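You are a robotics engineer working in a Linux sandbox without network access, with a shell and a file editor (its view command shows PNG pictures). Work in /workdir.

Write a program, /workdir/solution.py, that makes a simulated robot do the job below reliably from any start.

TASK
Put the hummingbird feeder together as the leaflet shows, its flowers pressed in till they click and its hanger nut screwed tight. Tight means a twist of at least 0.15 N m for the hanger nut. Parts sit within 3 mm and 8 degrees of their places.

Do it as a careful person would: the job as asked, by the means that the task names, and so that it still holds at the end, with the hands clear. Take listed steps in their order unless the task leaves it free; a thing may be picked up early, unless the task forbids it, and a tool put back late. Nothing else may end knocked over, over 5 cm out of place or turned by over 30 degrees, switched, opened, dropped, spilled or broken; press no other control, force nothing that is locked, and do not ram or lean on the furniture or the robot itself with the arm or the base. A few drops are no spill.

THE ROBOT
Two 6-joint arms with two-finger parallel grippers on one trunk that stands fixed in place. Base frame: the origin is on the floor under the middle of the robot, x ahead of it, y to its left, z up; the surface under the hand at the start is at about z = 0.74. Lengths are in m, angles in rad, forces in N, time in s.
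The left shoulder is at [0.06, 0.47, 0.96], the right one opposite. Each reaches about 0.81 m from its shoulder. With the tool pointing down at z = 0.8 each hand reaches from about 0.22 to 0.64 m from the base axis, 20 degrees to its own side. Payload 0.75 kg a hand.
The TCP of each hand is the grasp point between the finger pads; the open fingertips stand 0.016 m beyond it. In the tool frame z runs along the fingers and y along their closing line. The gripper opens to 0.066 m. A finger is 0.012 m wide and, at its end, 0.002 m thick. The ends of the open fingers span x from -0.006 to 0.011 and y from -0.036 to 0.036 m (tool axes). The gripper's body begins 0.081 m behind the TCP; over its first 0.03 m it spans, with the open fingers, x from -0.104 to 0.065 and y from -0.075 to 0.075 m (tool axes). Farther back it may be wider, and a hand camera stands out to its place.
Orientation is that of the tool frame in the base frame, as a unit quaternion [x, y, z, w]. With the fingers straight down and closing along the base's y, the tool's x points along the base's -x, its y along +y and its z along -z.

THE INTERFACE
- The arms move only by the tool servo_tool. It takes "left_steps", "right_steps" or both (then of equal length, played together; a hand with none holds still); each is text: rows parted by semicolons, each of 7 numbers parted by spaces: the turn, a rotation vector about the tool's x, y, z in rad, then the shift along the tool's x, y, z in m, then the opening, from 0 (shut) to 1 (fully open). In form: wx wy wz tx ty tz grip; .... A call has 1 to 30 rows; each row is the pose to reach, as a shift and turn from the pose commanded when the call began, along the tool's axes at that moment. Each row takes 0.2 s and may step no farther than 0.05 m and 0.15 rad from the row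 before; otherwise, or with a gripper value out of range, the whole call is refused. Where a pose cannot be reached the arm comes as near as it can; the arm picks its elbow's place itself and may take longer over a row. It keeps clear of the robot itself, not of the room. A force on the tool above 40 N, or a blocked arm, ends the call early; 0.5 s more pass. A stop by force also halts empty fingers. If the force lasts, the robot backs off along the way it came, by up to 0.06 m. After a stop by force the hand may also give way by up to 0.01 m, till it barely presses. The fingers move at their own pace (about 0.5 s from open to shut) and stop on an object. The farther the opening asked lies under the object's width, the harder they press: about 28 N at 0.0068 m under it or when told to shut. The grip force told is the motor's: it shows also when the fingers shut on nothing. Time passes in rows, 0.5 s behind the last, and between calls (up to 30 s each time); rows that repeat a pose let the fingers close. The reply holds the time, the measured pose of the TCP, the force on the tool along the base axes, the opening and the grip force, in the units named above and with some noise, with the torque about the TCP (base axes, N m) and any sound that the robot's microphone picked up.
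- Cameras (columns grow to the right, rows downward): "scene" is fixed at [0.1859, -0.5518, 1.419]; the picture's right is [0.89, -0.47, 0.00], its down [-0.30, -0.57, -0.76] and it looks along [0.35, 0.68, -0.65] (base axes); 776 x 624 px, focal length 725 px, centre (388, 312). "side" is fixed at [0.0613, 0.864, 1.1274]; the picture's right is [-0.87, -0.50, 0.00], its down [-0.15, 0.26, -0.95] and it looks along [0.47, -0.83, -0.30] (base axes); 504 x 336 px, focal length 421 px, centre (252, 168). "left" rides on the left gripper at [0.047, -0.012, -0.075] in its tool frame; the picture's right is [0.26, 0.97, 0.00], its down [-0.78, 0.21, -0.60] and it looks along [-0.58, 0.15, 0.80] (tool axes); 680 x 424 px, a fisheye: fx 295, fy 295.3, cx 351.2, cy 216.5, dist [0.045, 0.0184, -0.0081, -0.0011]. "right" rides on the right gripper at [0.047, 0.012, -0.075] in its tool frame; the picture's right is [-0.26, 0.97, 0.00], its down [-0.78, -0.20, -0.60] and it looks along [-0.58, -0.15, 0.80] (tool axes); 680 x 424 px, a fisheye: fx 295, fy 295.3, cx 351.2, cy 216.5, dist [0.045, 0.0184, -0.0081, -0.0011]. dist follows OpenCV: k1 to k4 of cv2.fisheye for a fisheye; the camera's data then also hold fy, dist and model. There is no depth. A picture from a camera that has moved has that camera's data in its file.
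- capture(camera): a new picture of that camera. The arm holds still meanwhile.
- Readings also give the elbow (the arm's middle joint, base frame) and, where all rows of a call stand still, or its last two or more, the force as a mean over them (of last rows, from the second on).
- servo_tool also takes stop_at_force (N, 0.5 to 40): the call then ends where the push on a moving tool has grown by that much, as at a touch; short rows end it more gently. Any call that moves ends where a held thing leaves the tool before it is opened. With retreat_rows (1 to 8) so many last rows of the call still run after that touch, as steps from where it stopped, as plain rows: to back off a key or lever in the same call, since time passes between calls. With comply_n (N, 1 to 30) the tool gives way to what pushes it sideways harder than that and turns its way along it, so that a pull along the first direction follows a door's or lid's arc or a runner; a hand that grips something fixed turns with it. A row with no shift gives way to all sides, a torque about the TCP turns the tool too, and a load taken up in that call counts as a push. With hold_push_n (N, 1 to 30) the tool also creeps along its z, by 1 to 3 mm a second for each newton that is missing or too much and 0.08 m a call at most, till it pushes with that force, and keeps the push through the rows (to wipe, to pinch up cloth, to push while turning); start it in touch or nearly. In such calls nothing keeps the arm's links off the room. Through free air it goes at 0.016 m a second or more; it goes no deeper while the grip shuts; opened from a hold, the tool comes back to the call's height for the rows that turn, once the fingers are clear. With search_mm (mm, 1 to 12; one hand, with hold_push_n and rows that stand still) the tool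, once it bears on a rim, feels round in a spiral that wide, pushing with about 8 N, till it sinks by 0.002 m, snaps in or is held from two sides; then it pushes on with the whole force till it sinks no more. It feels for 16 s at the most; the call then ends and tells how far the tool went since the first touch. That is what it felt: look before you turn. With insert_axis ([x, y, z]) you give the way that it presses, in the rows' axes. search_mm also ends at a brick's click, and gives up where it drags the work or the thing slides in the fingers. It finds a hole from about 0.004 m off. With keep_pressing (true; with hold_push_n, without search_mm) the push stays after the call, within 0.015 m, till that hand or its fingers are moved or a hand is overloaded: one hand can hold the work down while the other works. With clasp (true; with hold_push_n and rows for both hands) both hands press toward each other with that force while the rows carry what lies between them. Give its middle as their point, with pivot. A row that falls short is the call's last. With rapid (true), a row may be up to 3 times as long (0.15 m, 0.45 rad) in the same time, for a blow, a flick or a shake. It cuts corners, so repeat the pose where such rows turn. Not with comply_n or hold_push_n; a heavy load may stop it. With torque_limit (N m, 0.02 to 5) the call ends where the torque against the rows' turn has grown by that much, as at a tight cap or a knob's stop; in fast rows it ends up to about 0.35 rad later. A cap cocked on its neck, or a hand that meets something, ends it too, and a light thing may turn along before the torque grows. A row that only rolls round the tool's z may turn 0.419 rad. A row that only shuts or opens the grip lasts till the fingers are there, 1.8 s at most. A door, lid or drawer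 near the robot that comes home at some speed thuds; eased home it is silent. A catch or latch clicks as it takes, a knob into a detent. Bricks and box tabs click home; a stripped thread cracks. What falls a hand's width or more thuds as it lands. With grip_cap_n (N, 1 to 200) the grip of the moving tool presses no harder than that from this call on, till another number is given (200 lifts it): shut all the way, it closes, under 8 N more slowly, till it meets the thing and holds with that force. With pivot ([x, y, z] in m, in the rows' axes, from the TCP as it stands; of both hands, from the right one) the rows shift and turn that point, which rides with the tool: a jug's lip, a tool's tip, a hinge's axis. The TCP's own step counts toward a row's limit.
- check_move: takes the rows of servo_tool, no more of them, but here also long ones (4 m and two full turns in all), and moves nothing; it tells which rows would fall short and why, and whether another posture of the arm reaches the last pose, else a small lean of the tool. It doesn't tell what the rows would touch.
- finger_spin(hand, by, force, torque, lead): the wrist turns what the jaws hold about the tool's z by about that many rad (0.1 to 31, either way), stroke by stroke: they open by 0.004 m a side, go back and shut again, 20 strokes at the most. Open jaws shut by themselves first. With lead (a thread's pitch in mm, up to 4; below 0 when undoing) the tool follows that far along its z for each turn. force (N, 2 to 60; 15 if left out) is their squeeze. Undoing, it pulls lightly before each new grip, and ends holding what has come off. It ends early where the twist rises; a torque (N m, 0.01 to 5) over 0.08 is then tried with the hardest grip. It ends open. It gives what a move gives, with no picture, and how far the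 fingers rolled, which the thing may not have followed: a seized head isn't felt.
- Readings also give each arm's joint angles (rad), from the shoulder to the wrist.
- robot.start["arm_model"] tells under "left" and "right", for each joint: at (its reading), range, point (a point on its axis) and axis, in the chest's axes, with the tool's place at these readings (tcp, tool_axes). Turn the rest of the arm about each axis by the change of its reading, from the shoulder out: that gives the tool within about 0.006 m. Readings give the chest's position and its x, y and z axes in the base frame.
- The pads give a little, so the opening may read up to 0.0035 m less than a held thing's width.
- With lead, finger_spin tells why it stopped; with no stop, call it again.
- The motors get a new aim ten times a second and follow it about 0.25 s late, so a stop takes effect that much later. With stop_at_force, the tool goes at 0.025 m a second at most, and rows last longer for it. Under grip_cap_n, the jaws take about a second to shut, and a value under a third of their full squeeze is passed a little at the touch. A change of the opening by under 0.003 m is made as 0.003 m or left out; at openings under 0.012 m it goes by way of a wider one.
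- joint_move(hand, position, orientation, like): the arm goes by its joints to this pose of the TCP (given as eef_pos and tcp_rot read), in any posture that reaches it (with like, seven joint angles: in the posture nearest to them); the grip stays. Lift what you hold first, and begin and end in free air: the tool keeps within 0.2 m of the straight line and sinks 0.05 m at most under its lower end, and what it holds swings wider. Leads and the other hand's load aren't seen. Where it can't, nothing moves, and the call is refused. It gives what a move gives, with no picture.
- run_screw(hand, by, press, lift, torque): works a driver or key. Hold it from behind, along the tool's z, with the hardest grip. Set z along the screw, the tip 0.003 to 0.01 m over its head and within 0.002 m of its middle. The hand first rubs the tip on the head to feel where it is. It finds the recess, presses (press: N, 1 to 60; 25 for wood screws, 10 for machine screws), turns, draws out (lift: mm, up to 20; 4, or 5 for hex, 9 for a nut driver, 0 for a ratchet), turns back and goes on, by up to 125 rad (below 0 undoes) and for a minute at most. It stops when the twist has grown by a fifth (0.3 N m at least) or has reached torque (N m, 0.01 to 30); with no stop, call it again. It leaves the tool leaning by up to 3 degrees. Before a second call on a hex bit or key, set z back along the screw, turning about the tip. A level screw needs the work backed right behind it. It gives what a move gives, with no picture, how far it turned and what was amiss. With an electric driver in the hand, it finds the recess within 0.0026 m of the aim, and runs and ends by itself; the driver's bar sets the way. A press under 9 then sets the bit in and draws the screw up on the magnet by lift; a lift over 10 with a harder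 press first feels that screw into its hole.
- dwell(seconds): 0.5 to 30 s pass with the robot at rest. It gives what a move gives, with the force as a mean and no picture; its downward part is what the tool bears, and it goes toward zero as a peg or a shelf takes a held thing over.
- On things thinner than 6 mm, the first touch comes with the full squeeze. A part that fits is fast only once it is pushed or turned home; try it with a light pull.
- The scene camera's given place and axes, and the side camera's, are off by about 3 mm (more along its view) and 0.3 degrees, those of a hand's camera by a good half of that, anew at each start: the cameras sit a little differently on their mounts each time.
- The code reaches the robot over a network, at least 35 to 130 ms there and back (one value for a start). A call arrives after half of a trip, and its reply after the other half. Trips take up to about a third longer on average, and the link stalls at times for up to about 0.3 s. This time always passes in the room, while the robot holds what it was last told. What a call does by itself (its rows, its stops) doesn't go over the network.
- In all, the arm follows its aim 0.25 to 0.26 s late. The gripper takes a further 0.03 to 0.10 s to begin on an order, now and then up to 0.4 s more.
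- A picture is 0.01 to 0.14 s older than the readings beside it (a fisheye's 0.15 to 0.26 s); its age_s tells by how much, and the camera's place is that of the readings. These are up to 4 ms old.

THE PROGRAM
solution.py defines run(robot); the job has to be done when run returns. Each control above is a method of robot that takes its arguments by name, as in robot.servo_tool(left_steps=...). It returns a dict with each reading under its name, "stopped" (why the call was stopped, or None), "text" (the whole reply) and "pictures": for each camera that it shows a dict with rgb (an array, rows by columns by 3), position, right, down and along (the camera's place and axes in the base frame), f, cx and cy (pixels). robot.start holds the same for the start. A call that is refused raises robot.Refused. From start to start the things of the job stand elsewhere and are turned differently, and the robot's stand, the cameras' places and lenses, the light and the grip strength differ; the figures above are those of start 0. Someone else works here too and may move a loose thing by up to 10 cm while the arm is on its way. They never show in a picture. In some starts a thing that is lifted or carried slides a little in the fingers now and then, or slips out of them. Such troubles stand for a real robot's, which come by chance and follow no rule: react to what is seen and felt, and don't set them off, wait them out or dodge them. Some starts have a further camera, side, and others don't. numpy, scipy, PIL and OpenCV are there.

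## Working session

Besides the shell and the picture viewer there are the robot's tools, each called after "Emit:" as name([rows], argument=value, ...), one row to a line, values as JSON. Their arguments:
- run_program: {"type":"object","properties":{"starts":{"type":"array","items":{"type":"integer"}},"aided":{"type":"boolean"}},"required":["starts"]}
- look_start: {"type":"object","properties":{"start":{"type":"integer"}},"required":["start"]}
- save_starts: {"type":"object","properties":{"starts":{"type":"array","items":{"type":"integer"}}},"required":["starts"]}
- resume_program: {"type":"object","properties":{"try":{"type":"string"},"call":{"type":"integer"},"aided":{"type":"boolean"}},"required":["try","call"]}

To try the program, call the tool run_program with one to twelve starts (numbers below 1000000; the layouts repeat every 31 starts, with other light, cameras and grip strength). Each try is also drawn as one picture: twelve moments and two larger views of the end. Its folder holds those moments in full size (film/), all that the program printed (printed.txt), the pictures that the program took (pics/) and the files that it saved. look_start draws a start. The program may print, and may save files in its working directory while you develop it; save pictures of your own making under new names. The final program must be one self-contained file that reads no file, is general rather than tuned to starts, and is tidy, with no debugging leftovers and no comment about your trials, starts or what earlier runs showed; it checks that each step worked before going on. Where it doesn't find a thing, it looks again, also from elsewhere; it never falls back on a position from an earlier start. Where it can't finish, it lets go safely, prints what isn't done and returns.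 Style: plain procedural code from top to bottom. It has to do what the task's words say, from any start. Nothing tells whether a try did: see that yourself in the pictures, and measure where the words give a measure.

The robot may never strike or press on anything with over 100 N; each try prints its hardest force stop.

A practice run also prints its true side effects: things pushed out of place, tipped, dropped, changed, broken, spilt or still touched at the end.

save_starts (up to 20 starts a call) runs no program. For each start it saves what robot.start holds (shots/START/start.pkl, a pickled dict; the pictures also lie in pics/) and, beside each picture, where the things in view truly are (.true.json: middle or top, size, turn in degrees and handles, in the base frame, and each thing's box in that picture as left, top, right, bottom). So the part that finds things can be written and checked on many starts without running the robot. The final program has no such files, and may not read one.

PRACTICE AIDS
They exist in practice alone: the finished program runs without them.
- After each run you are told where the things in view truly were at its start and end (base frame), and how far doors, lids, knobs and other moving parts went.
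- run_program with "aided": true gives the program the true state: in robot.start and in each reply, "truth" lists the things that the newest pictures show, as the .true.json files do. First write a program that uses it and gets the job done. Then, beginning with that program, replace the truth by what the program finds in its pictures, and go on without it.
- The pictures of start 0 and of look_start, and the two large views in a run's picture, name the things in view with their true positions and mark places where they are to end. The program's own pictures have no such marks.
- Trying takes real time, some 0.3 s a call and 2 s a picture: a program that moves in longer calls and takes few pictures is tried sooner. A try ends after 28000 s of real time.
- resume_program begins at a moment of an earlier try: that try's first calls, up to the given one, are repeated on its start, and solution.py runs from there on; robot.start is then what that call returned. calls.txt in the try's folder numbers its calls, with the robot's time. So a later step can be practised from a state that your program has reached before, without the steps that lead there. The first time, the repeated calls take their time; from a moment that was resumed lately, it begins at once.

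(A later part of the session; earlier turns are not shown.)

```bash
cd /workdir; mkdir -p tools view; cat > tools/summ.py <<'E'
import json,pickle,numpy as np,glob
for s in range(31):
    d=pickle.load(open(f'shots/{s}/start.pkl','rb'))
    th={}
    for f in glob.glob(f'shots/{s}/pics/*.true.json'):
        for t in json.load(open(f))['things']:
            th[(t['name'],tuple(t['centre']))]=t
    print('---',s,list(d['pictures']),'L',d['left_eef_pos'],'R',d['right_eef_pos'],'sh',np.round(d['arm_model']['left']['point'][1],3), d['chest position'],'scene',d['pictures']['scene']['position'], d['pictures']['scene']['rgb'].shape, d['pictures']['scene']['f'])
    nf=0
    for k,t in sorted(th.items()):
        if t['name']=='flower port':
            nf+=1
            if nf>1: continue
        print('   ',t['name'],t['centre'],t['size'],t['yaw'],t['foot_top_z'])
    print('    flowers',nf)
E
python3 tools/summ.py
```

```text
--- 0 ['scene', 'right', 'left', 'side'] L [0.3366, 0.1067, 0.9847] R [0.3016, -0.1848, 1.1049] sh [0.06 0.47 0.  ] [-0.0002, 0.0002, 0.9602] scene [ 0.1859 -0.5518  1.419 ] (624, 776, 3) 725.1
    ant moat cup [0.571, -0.108, 0.754] [0.049, 0.049, 0.028] -122.0 [0.74, 0.768]
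    feeder cover [0.42, 0.371, 0.755] [0.205, 0.205, 0.03] -109.0 [0.74, 0.77]
    feeder dish [0.535, 0.095, 0.789] [0.157, 0.157, 0.098] -121.0 [0.74, 0.838]
    flower holder [0.479, -0.155, 0.749] [0.238, 0.05, 0.018] -92.0 [0.74, 0.758]
    flower port [0.475, -0.249, 0.761] [0.025, 0.025, 0.024] -92.0 [0.749, 0.773]
    hanger nut [0.583, -0.219, 0.766] [0.032, 0.027, 0.053] -119.0 [0.74, 0.793]
    flowers 5
--- 1 ['scene', 'right', 'left', 'side'] L [0.3316, 0.1222, 1.0288] R [0.3699, -0.1931, 1.0312] sh [0.06 0.47 0.  ] [0.0, 0.0, 0.96] scene [0.2862 0.8892 1.4025] (624, 776, 3) 757.8
    ant moat cup [0.635, -0.069, 0.754] [0.049, 0.049, 0.028] -54.0 [0.74, 0.768]
    feeder cover [0.567, 0.369, 0.755] [0.205, 0.205, 0.03] -90.0 [0.74, 0.77]
    feeder dish [0.468, 0.126, 0.789] [0.157, 0.157, 0.098] -110.0 [0.74, 0.838]
    flower holder [0.376, -0.176, 0.749] [0.238, 0.05, 0.018] -63.0 [0.74, 0.758]
    flower port [0.334, -0.092, 0.761] [0.025, 0.025, 0.024] -63.0 [0.749, 0.773]
    hanger nut [0.596, -0.224, 0.766] [0.032, 0.027, 0.053] -60.0 [0.74, 0.793]
    flowers 5
--- 2 ['scene', 'right', 'left', 'side'] L [0.336, 0.109, 1.0252] R [0.3536, -0.2228, 1.0167] sh [0.06 0.47 0.  ] [0.0, -0.0, 0.9601] scene [0.711  0.6225 1.6052] (624, 776, 3) 602.0
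    ant moat cup [0.626, -0.114, 0.754] [0.049, 0.049, 0.028] -112.0 [0.74, 0.768]
    feeder cover [0.45, 0.359, 0.755] [0.205, 0.205, 0.03] -101.0 [0.74, 0.77]
    feeder dish [0.492, 0.105, 0.789] [0.157, 0.157, 0.098] -61.0 [0.74, 0.838]
    flower holder [0.373, -0.17, 0.749] [0.238, 0.05, 0.018] -61.0 [0.74, 0.758]
    flower port [0.327, -0.088, 0.761] [0.025, 0.025, 0.024] -61.0 [0.749, 0.773]
    hanger nut [0.489, -0.12, 0.766] [0.032, 0.027, 0.053] -61.0 [0.74, 0.793]
    flowers 5
--- 3 ['scene', 'right', 'left', 'side'] L [0.2795, 0.076, 1.0691] R [0.3736, -0.284, 1.0709] sh [0.06 0.47 0.  ] [0.0001, 0.0001, 0.9598] scene [0.2179 0.6705 1.5246] (624, 776, 3) 821.6
    ant moat cup [0.565, -0.151, 0.754] [0.049, 0.049, 0.028] -101.0 [0.74, 0.768]
    feeder cover [0.56, 0.303, 0.755] [0.205, 0.205, 0.03] -92.0 [0.74, 0.77]
    feeder dish [0.526, 0.071, 0.789] [0.157, 0.157, 0.098] -108.0 [0.74, 0.838]
    flower holder [0.481, -0.197, 0.749] [0.238, 0.05, 0.018] -88.0 [0.74, 0.758]
    flower port [0.478, -0.103, 0.761] [0.025, 0.025, 0.024] -88.0 [0.749, 0.773]
    hanger nut [0.609, -0.22, 0.766] [0.032, 0.027, 0.053] -90.0 [0.74, 0.793]
    flowers 5
--- 4 ['scene', 'right', 'left', 'side'] L [0.2753, 0.0895, 1.0611] R [0.3806, -0.1707, 0.9851] sh [0.06 0.47 0.  ] [-0.0001, 0.0, 0.9601] scene [0.2281 0.7107 1.62  ] (624, 776, 3) 745.2
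    ant moat cup [0.462, -0.105, 0.754] [0.049, 0.049, 0.028] -111.0 [0.74, 0.768]
    feeder cover [0.45, 0.352, 0.755] [0.205, 0.205, 0.03] -119.0 [0.74, 0.77]
    feeder dish [0.539, 0.089, 0.789] [0.157, 0.157, 0.098] -106.0 [0.74, 0.838]
    flower holder [0.36, -0.093, 0.749] [0.238, 0.05, 0.018] -96.0 [0.74, 0.758]
    flower port [0.35, -0.187, 0.761] [0.025, 0.025, 0.024] -96.0 [0.749, 0.773]
    hanger nut [0.669, -0.201, 0.766] [0.032, 0.027, 0.053] -114.0 [0.74, 0.793]
    flowers 5
--- 5 ['scene', 'right', 'left', 'side'] L [0.3296, 0.1286, 0.9848] R [0.3182, -0.1536, 1.0598] sh [0.06 0.47 0.  ] [0.0, -0.0001, 0.96] scene [ 0.7652 -0.4408  1.527 ] (624, 776, 3) 682.8
    ant moat cup [0.597, -0.022, 0.754] [0.049, 0.049, 0.028] -50.0 [0.74, 0.768]
    feeder cover [0.448, 0.38, 0.755] [0.205, 0.205, 0.03] -103.0 [0.74, 0.77]
    feeder dish [0.515, 0.124, 0.789] [0.157, 0.157, 0.098] -89.0 [0.74, 0.838]
    flower holder [0.389, -0.124, 0.749] [0.238, 0.05, 0.018] -76.0 [0.74, 0.758]
    flower port [0.365, -0.033, 0.761] [0.025, 0.025, 0.024] -76.0 [0.749, 0.773]
    hanger nut [0.637, -0.205, 0.766] [0.032, 0.027, 0.053] -121.0 [0.74, 0.793]
    flowers 5
--- 6 ['scene', 'right', 'left', 'side'] L [0.349, 0.0543, 1.0273] R [0.3932, -0.3013, 1.0089] sh [0.06 0.47 0.  ] [-0.0001, -0.0001, 0.9602] scene [0.0524 0.7822 1.3815] (624, 776, 3) 815.1
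    ant moat cup [0.58, -0.104, 0.754] [0.049, 0.049, 0.028] -103.0 [0.74, 0.768]
    feeder cover [0.499, 0.366, 0.755] [0.205, 0.205, 0.03] -69.0 [0.74, 0.77]
    feeder dish [0.521, 0.058, 0.789] [0.157, 0.157, 0.098] -74.0 [0.74, 0.838]
    flower holder [0.47, -0.191, 0.749] [0.238, 0.05, 0.018] -77.0 [0.74, 0.758]
    flower port [0.45, -0.099, 0.761] [0.025, 0.025, 0.024] -77.0 [0.749, 0.773]
    hanger nut [0.57, -0.176, 0.766] [0.032, 0.027, 0.053] -62.0 [0.74, 0.793]
    flowers 5
--- 7 ['scene', 'right', 'left', 'side'] L [0.3409, 0.0933, 1.0402] R [0.3129, -0.1652, 1.0863] sh [0.06 0.47 0.  ] [0.0001, -0.0001, 0.96] scene [0.1851 0.7836 1.5228] (624, 776, 3) 785.9
    ant moat cup [0.603, -0.114, 0.754] [0.049, 0.049, 0.028] -99.0 [0.74, 0.768]
    feeder cover [0.505, 0.359, 0.755] [0.205, 0.205, 0.03] -100.0 [0.74, 0.77]
    feeder dish [0.506, 0.091, 0.789] [0.157, 0.157, 0.098] -103.0 [0.74, 0.838]
    flower holder [0.356, -0.119, 0.749] [0.238, 0.05, 0.018] -90.0 [0.74, 0.758]
    flower port [0.356, -0.213, 0.761] [0.025, 0.025, 0.024] -90.0 [0.749, 0.773]
    hanger nut [0.587, -0.2, 0.766] [0.032, 0.027, 0.053] -77.0 [0.74, 0.793]
    flowers 5
--- 8 ['scene', 'right', 'left', 'side'] L [0.3421, 0.0852, 0.9842] R [0.3168, -0.1568, 1.0207] sh [0.06 0.47 0.  ] [0.0, -0.0, 0.96] scene [ 0.2336 -0.6737  1.3851] (624, 776, 3) 741.8
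    ant moat cup [0.569, -0.058, 0.754] [0.049, 0.049, 0.028] -92.0 [0.74, 0.768]
    feeder cover [0.507, 0.394, 0.755] [0.205, 0.205, 0.03] -111.0 [0.74, 0.77]
    feeder dish [0.466, 0.103, 0.789] [0.157, 0.157, 0.098] -92.0 [0.74, 0.838]
    flower holder [0.383, -0.151, 0.749] [0.238, 0.05, 0.018] -89.0 [0.74, 0.758]
    flower port [0.382, -0.104, 0.761] [0.025, 0.025, 0.024] -89.0 [0.749, 0.773]
    hanger nut [0.525, -0.138, 0.766] [0.032, 0.027, 0.053] -106.0 [0.74, 0.793]
    flowers 5
--- 9 ['scene', 'right', 'left', 'side'] L [0.2828, 0.0606, 1.0688] R [0.3928, -0.2185, 1.0117] sh [0.06 0.47 0.  ] [0.0001, -0.0, 0.9599] scene [0.2382 0.6487 1.6238] (624, 776, 3) 751.6
    ant moat cup [0.609, -0.116, 0.754] [0.049, 0.049, 0.028] -105.0 [0.74, 0.768]
    feeder cover [0.518, 0.378, 0.755] [0.205, 0.205, 0.03] -91.0 [0.74, 0.77]
    feeder dish [0.499, 0.145, 0.789] [0.157, 0.157, 0.098] -91.0 [0.74, 0.838]
    flower holder [0.5, -0.173, 0.749] [0.238, 0.05, 0.018] -98.0 [0.74, 0.758]
    flower port [0.486, -0.266, 0.761] [0.025, 0.025, 0.024] -98.0 [0.749, 0.773]
    hanger nut [0.655, -0.216, 0.766] [0.032, 0.027, 0.053] -118.0 [0.74, 0.793]
    flowers 5
--- 10 ['scene', 'right', 'left', 'side'] L [0.3377, 0.1042, 1.0056] R [0.366, -0.2488, 1.0099] sh [0.06 0.47 0.  ] [0.0001, 0.0001, 0.9598] scene [0.2059 0.9152 1.4199] (624, 776, 3) 837.6
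    ant moat cup [0.515, -0.06, 0.754] [0.049, 0.049, 0.028] -81.0 [0.74, 0.768]
    feeder cover [0.569, 0.38, 0.755] [0.205, 0.205, 0.03] -124.0 [0.74, 0.77]
    feeder dish [0.485, 0.095, 0.789] [0.157, 0.157, 0.098] -64.0 [0.74, 0.838]
    flower holder [0.403, -0.185, 0.749] [0.238, 0.05, 0.018] -77.0 [0.74, 0.758]
    flower port [0.382, -0.093, 0.761] [0.025, 0.025, 0.024] -77.0 [0.749, 0.773]
    hanger nut [0.49, -0.127, 0.766] [0.032, 0.027, 0.053] -77.0 [0.74, 0.793]
    flowers 5
--- 11 ['scene', 'right', 'left', 'side'] L [0.3326, 0.1204, 1.039] R [0.3144, -0.1617, 1.0706] sh [0.06 0.47 0.  ] [0.0, -0.0, 0.9599] scene [0.2767 0.7736 1.5972] (624, 776, 3) 748.5
    ant moat cup [0.504, -0.073, 0.754] [0.049, 0.049, 0.028] -64.0 [0.74, 0.768]
    feeder cover [0.498, 0.394, 0.755] [0.205, 0.205, 0.03] -111.0 [0.74, 0.77]
    feeder dish [0.459, 0.118, 0.789] [0.157, 0.157, 0.098] -93.0 [0.74, 0.838]
    flower holder [0.411, -0.158, 0.749] [0.238, 0.05, 0.018] -85.0 [0.74, 0.758]
    flower port [0.403, -0.064, 0.761] [0.025, 0.025, 0.024] -85.0 [0.749, 0.773]
    hanger nut [0.591, -0.209, 0.766] [0.032, 0.027, 0.053] -102.0 [0.74, 0.793]
    flowers 5
--- 12 ['scene', 'right', 'left', 'side'] L [0.3432, 0.0824, 1.0198] R [0.2883, -0.2065, 1.1077] sh [0.06 0.47 0.  ] [0.0002, 0.0001, 0.9601] scene [ 0.2682 -0.4635  1.6199] (624, 776, 3) 814.3
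    ant moat cup [0.635, -0.087, 0.754] [0.049, 0.049, 0.028] -80.0 [0.74, 0.768]
    feeder cover [0.524, 0.393, 0.755] [0.205, 0.205, 0.03] -65.0 [0.74, 0.77]
    feeder dish [0.545, 0.09, 0.789] [0.157, 0.157, 0.098] -103.0 [0.74, 0.838]
    flower holder [0.472, -0.145, 0.749] [0.238, 0.05, 0.018] -81.0 [0.74, 0.758]
    flower port [0.458, -0.052, 0.761] [0.025, 0.025, 0.024] -81.0 [0.749, 0.773]
    hanger nut [0.579, -0.24, 0.766] [0.032, 0.027, 0.053] -116.0 [0.74, 0.793]
    flowers 5
--- 13 ['scene', 'right', 'left', 'side'] L [0.3476, 0.0581, 0.9836] R [0.3051, -0.1797, 1.0744] sh [0.06 0.47 0.  ] [-0.0, 0.0001, 0.9602] scene [-0.0131  1.1163  1.5811] (624, 776, 3) 857.2
    ant moat cup [0.519, -0.12, 0.754] [0.049, 0.049, 0.028] -73.0 [0.74, 0.768]
    feeder cover [0.407, 0.378, 0.755] [0.205, 0.205, 0.03] -123.0 [0.74, 0.77]
    feeder dish [0.465, 0.088, 0.789] [0.157, 0.157, 0.098] -92.0 [0.74, 0.838]
    flower holder [0.39, -0.196, 0.749] [0.238, 0.05, 0.018] -70.0 [0.74, 0.758]
    flower port [0.359, -0.108, 0.761] [0.025, 0.025, 0.024] -70.0 [0.749, 0.773]
    hanger nut [0.577, -0.228, 0.766] [0.032, 0.027, 0.053] -108.0 [0.74, 0.793]
    flowers 5
--- 14 ['scene', 'right', 'left', 'side'] L [0.2865, 0.041, 1.0565] R [0.3049, -0.1801, 1.0941] sh [0.06 0.47 0.  ] [0.0001, -0.0001, 0.9599] scene [0.1915 0.9487 1.8072] (624, 776, 3) 857.2
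    ant moat cup [0.543, -0.115, 0.754] [0.049, 0.049, 0.028] -75.0 [0.74, 0.768]
    feeder cover [0.457, 0.357, 0.755] [0.205, 0.205, 0.03] -102.0 [0.74, 0.77]
    feeder dish [0.529, 0.108, 0.789] [0.157, 0.157, 0.098] -106.0 [0.74, 0.838]
    flower holder [0.442, -0.182, 0.749] [0.238, 0.05, 0.018] -84.0 [0.74, 0.758]
    flower port [0.433, -0.088, 0.761] [0.025, 0.025, 0.024] -84.0 [0.749, 0.773]
    hanger nut [0.554, -0.236, 0.766] [0.032, 0.027, 0.053] -87.0 [0.74, 0.793]
    flowers 5
--- 15 ['scene', 'right', 'left', 'side'] L [0.3306, 0.1245, 0.9855] R [0.3682, -0.2698, 1.0702] sh [0.06 0.47 0.  ] [-0.0003, -0.0001, 0.9599] scene [0.8098 0.4906 1.6999] (624, 776, 3) 556.6
    ant moat cup [0.579, -0.085, 0.754] [0.049, 0.049, 0.028] -96.0 [0.74, 0.768]
    feeder cover [0.518, 0.391, 0.755] [0.205, 0.205, 0.03] -82.0 [0.74, 0.77]
    feeder dish [0.482, 0.112, 0.789] [0.157, 0.157, 0.098] -119.0 [0.74, 0.838]
    flower holder [0.446, -0.177, 0.749] [0.238, 0.05, 0.018] -71.0 [0.74, 0.758]
    flower port [0.414, -0.089, 0.761] [0.025, 0.025, 0.024] -71.0 [0.749, 0.773]
    hanger nut [0.582, -0.212, 0.766] [0.032, 0.027, 0.053] -107.0 [0.74, 0.793]
    flowers 5
--- 16 ['scene', 'right', 'left', 'side'] L [0.2837, 0.0545, 1.0378] R [0.3619, -0.2086, 1.0499] sh [0.06 0.47 0.  ] [0.0002, 0.0001, 0.96] scene [0.081  0.8357 1.4183] (624, 776, 3) 857.2
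    ant moat cup [0.598, -0.096, 0.754] [0.049, 0.049, 0.028] -78.0 [0.74, 0.768]
    feeder cover [0.608, 0.368, 0.755] [0.205, 0.205, 0.03] -109.0 [0.74, 0.77]
    feeder dish [0.455, 0.091, 0.789] [0.157, 0.157, 0.098] -91.0 [0.74, 0.838]
    flower holder [0.497, -0.144, 0.749] [0.238, 0.05, 0.018] -80.0 [0.74, 0.758]
    flower port [0.481, -0.052, 0.761] [0.025, 0.025, 0.024] -80.0 [0.749, 0.773]
    hanger nut [0.647, -0.201, 0.766] [0.032, 0.027, 0.053] -69.0 [0.74, 0.793]
    flowers 5
--- 17 ['scene', 'right', 'left', 'side'] L [0.3389, 0.1005, 1.0435] R [0.2927, -0.2001, 1.0971] sh [0.06 0.47 0.  ] [-0.0001, -0.0, 0.9601] scene [ 0.2687 -0.4835  1.6576] (624, 776, 3) 794.6
    ant moat cup [0.59, -0.104, 0.754] [0.049, 0.049, 0.028] -94.0 [0.74, 0.768]
    feeder cover [0.579, 0.385, 0.755] [0.205, 0.205, 0.03] -87.0 [0.74, 0.77]
    feeder dish [0.524, 0.084, 0.789] [0.157, 0.157, 0.098] -69.0 [0.74, 0.838]
    flower holder [0.448, -0.173, 0.749] [0.238, 0.05, 0.018] -108.0 [0.74, 0.758]
    flower port [0.419, -0.262, 0.761] [0.025, 0.025, 0.024] -108.0 [0.749, 0.773]
    hanger nut [0.547, -0.216, 0.766] [0.032, 0.027, 0.053] -94.0 [0.74, 0.793]
    flowers 5
--- 18 ['scene', 'right', 'left', 'side'] L [0.3469, 0.0634, 0.9838] R [0.3043, -0.1805, 1.0929] sh [0.06 0.47 0.  ] [-0.0001, -0.0, 0.9601] scene [0.0765 0.8223 1.3744] (624, 776, 3) 836.3
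    ant moat cup [0.581, -0.11, 0.754] [0.049, 0.049, 0.028] -105.0 [0.74, 0.768]
    feeder cover [0.464, 0.345, 0.755] [0.205, 0.205, 0.03] -109.0 [0.74, 0.77]
    feeder dish [0.524, 0.061, 0.789] [0.157, 0.157, 0.098] -78.0 [0.74, 0.838]
    flower holder [0.378, -0.118, 0.749] [0.238, 0.05, 0.018] -88.0 [0.74, 0.758]
    flower port [0.375, -0.024, 0.761] [0.025, 0.025, 0.024] -88.0 [0.749, 0.773]
    hanger nut [0.561, -0.189, 0.766] [0.032, 0.027, 0.053] -55.0 [0.74, 0.793]
    flowers 5
--- 19 ['scene', 'right', 'left', 'side'] L [0.3467, 0.067, 1.0072] R [0.3621, -0.2079, 1.0425] sh [0.06 0.47 0.  ] [-0.0, -0.0, 0.96] scene [0.2347 0.815  1.4444] (624, 776, 3) 847.4
    ant moat cup [0.64, -0.123, 0.754] [0.049, 0.049, 0.028] -72.0 [0.74, 0.768]
    feeder cover [0.472, 0.297, 0.755] [0.205, 0.205, 0.03] -83.0 [0.74, 0.77]
    feeder dish [0.532, 0.069, 0.789] [0.157, 0.157, 0.098] -74.0 [0.74, 0.838]
    flower holder [0.378, -0.176, 0.749] [0.238, 0.05, 0.018] -119.0 [0.74, 0.758]
    flower port [0.332, -0.258, 0.761] [0.025, 0.025, 0.024] -119.0 [0.749, 0.773]
    hanger nut [0.578, -0.203, 0.766] [0.032, 0.027, 0.053] -83.0 [0.74, 0.793]
    flowers 5
--- 20 ['scene', 'right', 'left', 'side'] L [0.3432, 0.0817, 1.0068] R [0.3727, -0.1873, 0.985] sh [0.06 0.47 0.  ] [0.0002, -0.0001, 0.9601] scene [0.4188 0.782  1.4686] (624, 776, 3) 669.2
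    ant moat cup [0.531, -0.158, 0.754] [0.049, 0.049, 0.028] -85.0 [0.74, 0.768]
    feeder cover [0.475, 0.349, 0.755] [0.205, 0.205, 0.03] -92.0 [0.74, 0.77]
    feeder dish [0.459, 0.119, 0.789] [0.157, 0.157, 0.098] -72.0 [0.74, 0.838]
    flower holder [0.437, -0.128, 0.749] [0.238, 0.05, 0.018] -86.0 [0.74, 0.758]
    flower port [0.43, -0.035, 0.761] [0.025, 0.025, 0.024] -86.0 [0.749, 0.773]
    hanger nut [0.623, -0.192, 0.766] [0.032, 0.027, 0.053] -73.0 [0.74, 0.793]
    flowers 5
--- 21 ['scene', 'right', 'left', 'side'] L [0.3484, 0.0569, 0.9834] R [0.313, -0.1639, 1.064] sh [0.06 0.47 0.  ] [0.0, 0.0002, 0.96] scene [ 0.3149 -0.4441  1.6093] (624, 776, 3) 748.5
    ant moat cup [0.605, -0.048, 0.754] [0.049, 0.049, 0.028] -101.0 [0.74, 0.768]
    feeder cover [0.402, 0.327, 0.755] [0.205, 0.205, 0.03] -83.0 [0.74, 0.77]
    feeder dish [0.479, 0.095, 0.789] [0.157, 0.157, 0.098] -101.0 [0.74, 0.838]
    flower holder [0.479, -0.19, 0.749] [0.238, 0.05, 0.018] -83.0 [0.74, 0.758]
    flower port [0.467, -0.097, 0.761] [0.025, 0.025, 0.024] -83.0 [0.749, 0.773]
    hanger nut [0.573, -0.23, 0.766] [0.032, 0.027, 0.053] -56.0 [0.74, 0.793]
    flowers 5
--- 22 ['scene', 'right', 'left', 'side'] L [0.2838, 0.0583, 1.0617] R [0.3532, -0.2233, 1.0351] sh [0.06 0.47 0.  ] [-0.0002, 0.0001, 0.96] scene [0.0675 0.554  1.6376] (624, 776, 3) 718.4
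    ant moat cup [0.589, -0.129, 0.754] [0.049, 0.049, 0.028] -99.0 [0.74, 0.768]
    feeder cover [0.433, 0.367, 0.755] [0.205, 0.205, 0.03] -110.0 [0.74, 0.77]
    feeder dish [0.469, 0.099, 0.789] [0.157, 0.157, 0.098] -114.0 [0.74, 0.838]
    flower holder [0.51, -0.196, 0.749] [0.238, 0.05, 0.018] -87.0 [0.74, 0.758]
    flower port [0.505, -0.102, 0.761] [0.025, 0.025, 0.024] -87.0 [0.749, 0.773]
    hanger nut [0.58, -0.247, 0.766] [0.032, 0.027, 0.053] -93.0 [0.74, 0.793]
    flowers 5
--- 23 ['scene', 'right', 'left', 'side'] L [0.3315, 0.1206, 0.9844] R [0.4195, -0.28, 1.0174] sh [0.06 0.47 0.  ] [0.0, 0.0001, 0.9599] scene [0.4767 1.095  1.6968] (624, 776, 3) 857.2
    ant moat cup [0.536, -0.071, 0.754] [0.049, 0.049, 0.028] -117.0 [0.74, 0.768]
    feeder cover [0.44, 0.371, 0.755] [0.205, 0.205, 0.03] -96.0 [0.74, 0.77]
    feeder dish [0.452, 0.11, 0.789] [0.157, 0.157, 0.098] -93.0 [0.74, 0.838]
    feeder leaflet [0.743, -0.025, 0.873] [0.42, 0.193, 0.265] -86.0 [0.74, 1.005]
    flower holder [0.381, -0.157, 0.749] [0.238, 0.05, 0.018] -83.0 [0.74, 0.758]
    flower port [0.37, -0.063, 0.761] [0.025, 0.025, 0.024] -83.0 [0.749, 0.773]
    hanger nut [0.533, -0.247, 0.766] [0.032, 0.027, 0.053] -75.0 [0.74, 0.793]
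    flowers 5
--- 24 ['scene', 'right', 'left', 'side'] L [0.3455, 0.0742, 1.0372] R [0.3598, -0.2112, 1.0398] sh [0.06 0.47 0.  ] [-0.0001, -0.0001, 0.96] scene [0.3407 0.7428 1.595 ] (624, 776, 3) 728.2
    ant moat cup [0.528, -0.1, 0.754] [0.049, 0.049, 0.028] -85.0 [0.74, 0.768]
    feeder cover [0.537, 0.38, 0.755] [0.205, 0.205, 0.03] -83.0 [0.74, 0.77]
    feeder dish [0.511, 0.11, 0.789] [0.157, 0.157, 0.098] -95.0 [0.74, 0.838]
    flower holder [0.419, -0.129, 0.749] [0.238, 0.05, 0.018] -74.0 [0.74, 0.758]
    flower port [0.392, -0.039, 0.761] [0.025, 0.025, 0.024] -74.0 [0.749, 0.773]
    hanger nut [0.54, -0.231, 0.766] [0.032, 0.027, 0.053] -58.0 [0.74, 0.793]
    flowers 5
--- 25 ['scene', 'right', 'left', 'side'] L [0.2835, 0.0571, 1.0574] R [0.3665, -0.1994, 1.0124] sh [0.06 0.47 0.  ] [0.0002, 0.0, 0.9599] scene [0.2508 1.2053 1.6359] (624, 776, 3) 857.2
    ant moat cup [0.578, -0.14, 0.754] [0.049, 0.049, 0.028] -126.0 [0.74, 0.768]
    feeder cover [0.589, 0.364, 0.755] [0.205, 0.205, 0.03] -75.0 [0.74, 0.77]
    feeder dish [0.467, 0.128, 0.789] [0.157, 0.157, 0.098] -99.0 [0.74, 0.838]
    flower holder [0.361, -0.13, 0.749] [0.238, 0.05, 0.018] -115.0 [0.74, 0.758]
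    flower port [0.32, -0.215, 0.761] [0.025, 0.025, 0.024] -115.0 [0.749, 0.773]
    hanger nut [0.545, -0.239, 0.766] [0.032, 0.027, 0.053] -64.0 [0.74, 0.793]
    flowers 5
--- 26 ['scene', 'right', 'left', 'side'] L [0.3326, 0.1208, 1.0111] R [0.263, -0.1218, 1.0925] sh [0.06 0.47 0.  ] [-0.0001, 0.0001, 0.9601] scene [0.2922 0.8536 1.3792] (624, 776, 3) 713.0
    ant moat cup [0.572, -0.141, 0.754] [0.049, 0.049, 0.028] -104.0 [0.74, 0.768]
    feeder cover [0.439, 0.379, 0.755] [0.205, 0.205, 0.03] -101.0 [0.74, 0.77]
    feeder dish [0.479, 0.125, 0.789] [0.157, 0.157, 0.098] -73.0 [0.74, 0.838]
    flower holder [0.468, -0.149, 0.749] [0.238, 0.05, 0.018] -76.0 [0.74, 0.758]
    flower port [0.445, -0.058, 0.761] [0.025, 0.025, 0.024] -76.0 [0.749, 0.773]
    hanger nut [0.665, -0.194, 0.766] [0.032, 0.027, 0.053] -102.0 [0.74, 0.793]
    flowers 5
--- 27 ['scene', 'right', 'left', 'side'] L [0.2835, 0.0576, 1.0529] R [0.3685, -0.1966, 1.0203] sh [0.06 0.47 0.  ] [-0.0, -0.0001, 0.9602] scene [0.1434 0.782  1.545 ] (624, 776, 3) 738.3
    ant moat cup [0.606, -0.079, 0.754] [0.049, 0.049, 0.028] -96.0 [0.74, 0.768]
    feeder cover [0.5, 0.379, 0.755] [0.205, 0.205, 0.03] -124.0 [0.74, 0.77]
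    feeder dish [0.519, 0.103, 0.789] [0.157, 0.157, 0.098] -61.0 [0.74, 0.838]
    flower holder [0.368, -0.158, 0.749] [0.238, 0.05, 0.018] -123.0 [0.74, 0.758]
    flower port [0.317, -0.237, 0.761] [0.025, 0.025, 0.024] -123.0 [0.749, 0.773]
    hanger nut [0.49, -0.186, 0.766] [0.032, 0.027, 0.053] -77.0 [0.74, 0.793]
    flowers 5
--- 28 ['scene', 'right', 'left', 'side'] L [0.2638, 0.1214, 1.0702] R [0.3112, -0.168, 1.0793] sh [0.06 0.47 0.  ] [0.0001, -0.0001, 0.9601] scene [0.3113 0.7376 1.5772] (624, 776, 3) 695.1
    ant moat cup [0.585, -0.079, 0.754] [0.049, 0.049, 0.028] -111.0 [0.74, 0.768]
    feeder cover [0.469, 0.378, 0.755] [0.205, 0.205, 0.03] -105.0 [0.74, 0.77]
    feeder dish [0.53, 0.129, 0.789] [0.157, 0.157, 0.098] -106.0 [0.74, 0.838]
    flower holder [0.417, -0.116, 0.749] [0.238, 0.05, 0.018] -110.0 [0.74, 0.758]
    flower port [0.384, -0.204, 0.761] [0.025, 0.025, 0.024] -110.0 [0.749, 0.773]
    hanger nut [0.625, -0.163, 0.766] [0.032, 0.027, 0.053] -95.0 [0.74, 0.793]
    flowers 5
--- 29 ['scene', 'right', 'left', 'side'] L [0.3438, 0.0819, 1.0351] R [0.2991, -0.1887, 1.1134] sh [0.06 0.47 0.  ] [-0.0, 0.0001, 0.96] scene [0.2743 0.7956 1.4743] (624, 776, 3) 731.4
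    ant moat cup [0.613, -0.059, 0.754] [0.049, 0.049, 0.028] -111.0 [0.74, 0.768]
    feeder cover [0.458, 0.369, 0.755] [0.205, 0.205, 0.03] -78.0 [0.74, 0.77]
    feeder dish [0.454, 0.103, 0.789] [0.157, 0.157, 0.098] -89.0 [0.74, 0.838]
    flower holder [0.483, -0.18, 0.749] [0.238, 0.05, 0.018] -90.0 [0.74, 0.758]
    flower port [0.483, -0.274, 0.761] [0.025, 0.025, 0.024] -90.0 [0.749, 0.773]
    hanger nut [0.602, -0.212, 0.766] [0.032, 0.027, 0.053] -118.0 [0.74, 0.793]
    flowers 5
--- 30 ['scene', 'right', 'left', 'side'] L [0.3498, 0.0482, 1.029] R [0.3606, -0.2102, 1.0442] sh [0.06 0.47 0.  ] [0.0, 0.0001, 0.9599] scene [0.1577 0.6847 1.5519] (624, 776, 3) 691.4
    ant moat cup [0.575, -0.097, 0.754] [0.049, 0.049, 0.028] -99.0 [0.74, 0.768]
    feeder cover [0.429, 0.359, 0.755] [0.205, 0.205, 0.03] -112.0 [0.74, 0.77]
    feeder dish [0.49, 0.052, 0.789] [0.157, 0.157, 0.098] -83.0 [0.74, 0.838]
    flower holder [0.42, -0.204, 0.749] [0.238, 0.05, 0.018] -82.0 [0.74, 0.758]
    flower port [0.407, -0.111, 0.761] [0.025, 0.025, 0.024] -82.0 [0.749, 0.773]
    hanger nut [0.638, -0.177, 0.766] [0.032, 0.027, 0.053] -103.0 [0.74, 0.793]
    flowers 5
```

```bash
cd /workdir; cat > tools/mont.py <<'E'
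import pickle,numpy as np,cv2,sys
from PIL import Image
for name,rng in (('a',range(0,12)),('b',range(12,24)),('c',range(24,31))):
    ims=[]
    for s in rng:
        d=pickle.load(open(f'shots/{s}/start.pkl','rb'))
        im=cv2.resize(d['pictures']['scene']['rgb'],(517,416),interpolation=cv2.INTER_AREA).copy()
        cv2.putText(im,str(s),(5,25),0,0.9,(255,0,255),2)
        ims.append(im)
    while len(ims)%4: ims.append(np.zeros_like(ims[0]))
    Image.fromarray(np.vstack([np.hstack(ims[i:i+4]) for i in range(0,len(ims),4)])).save(f'view/mont_{name}.png')
d=pickle.load(open(f'shots/0/start.pkl','rb'))
im=d['pictures']['scene']['rgb'][50:410,450:776]
Image.fromarray(cv2.resize(im,None,fx=4,fy=4,interpolation=cv2.INTER_CUBIC)).save('view/leaf0.png')
E
python3 tools/mont.py
```

```text
(no output)
```

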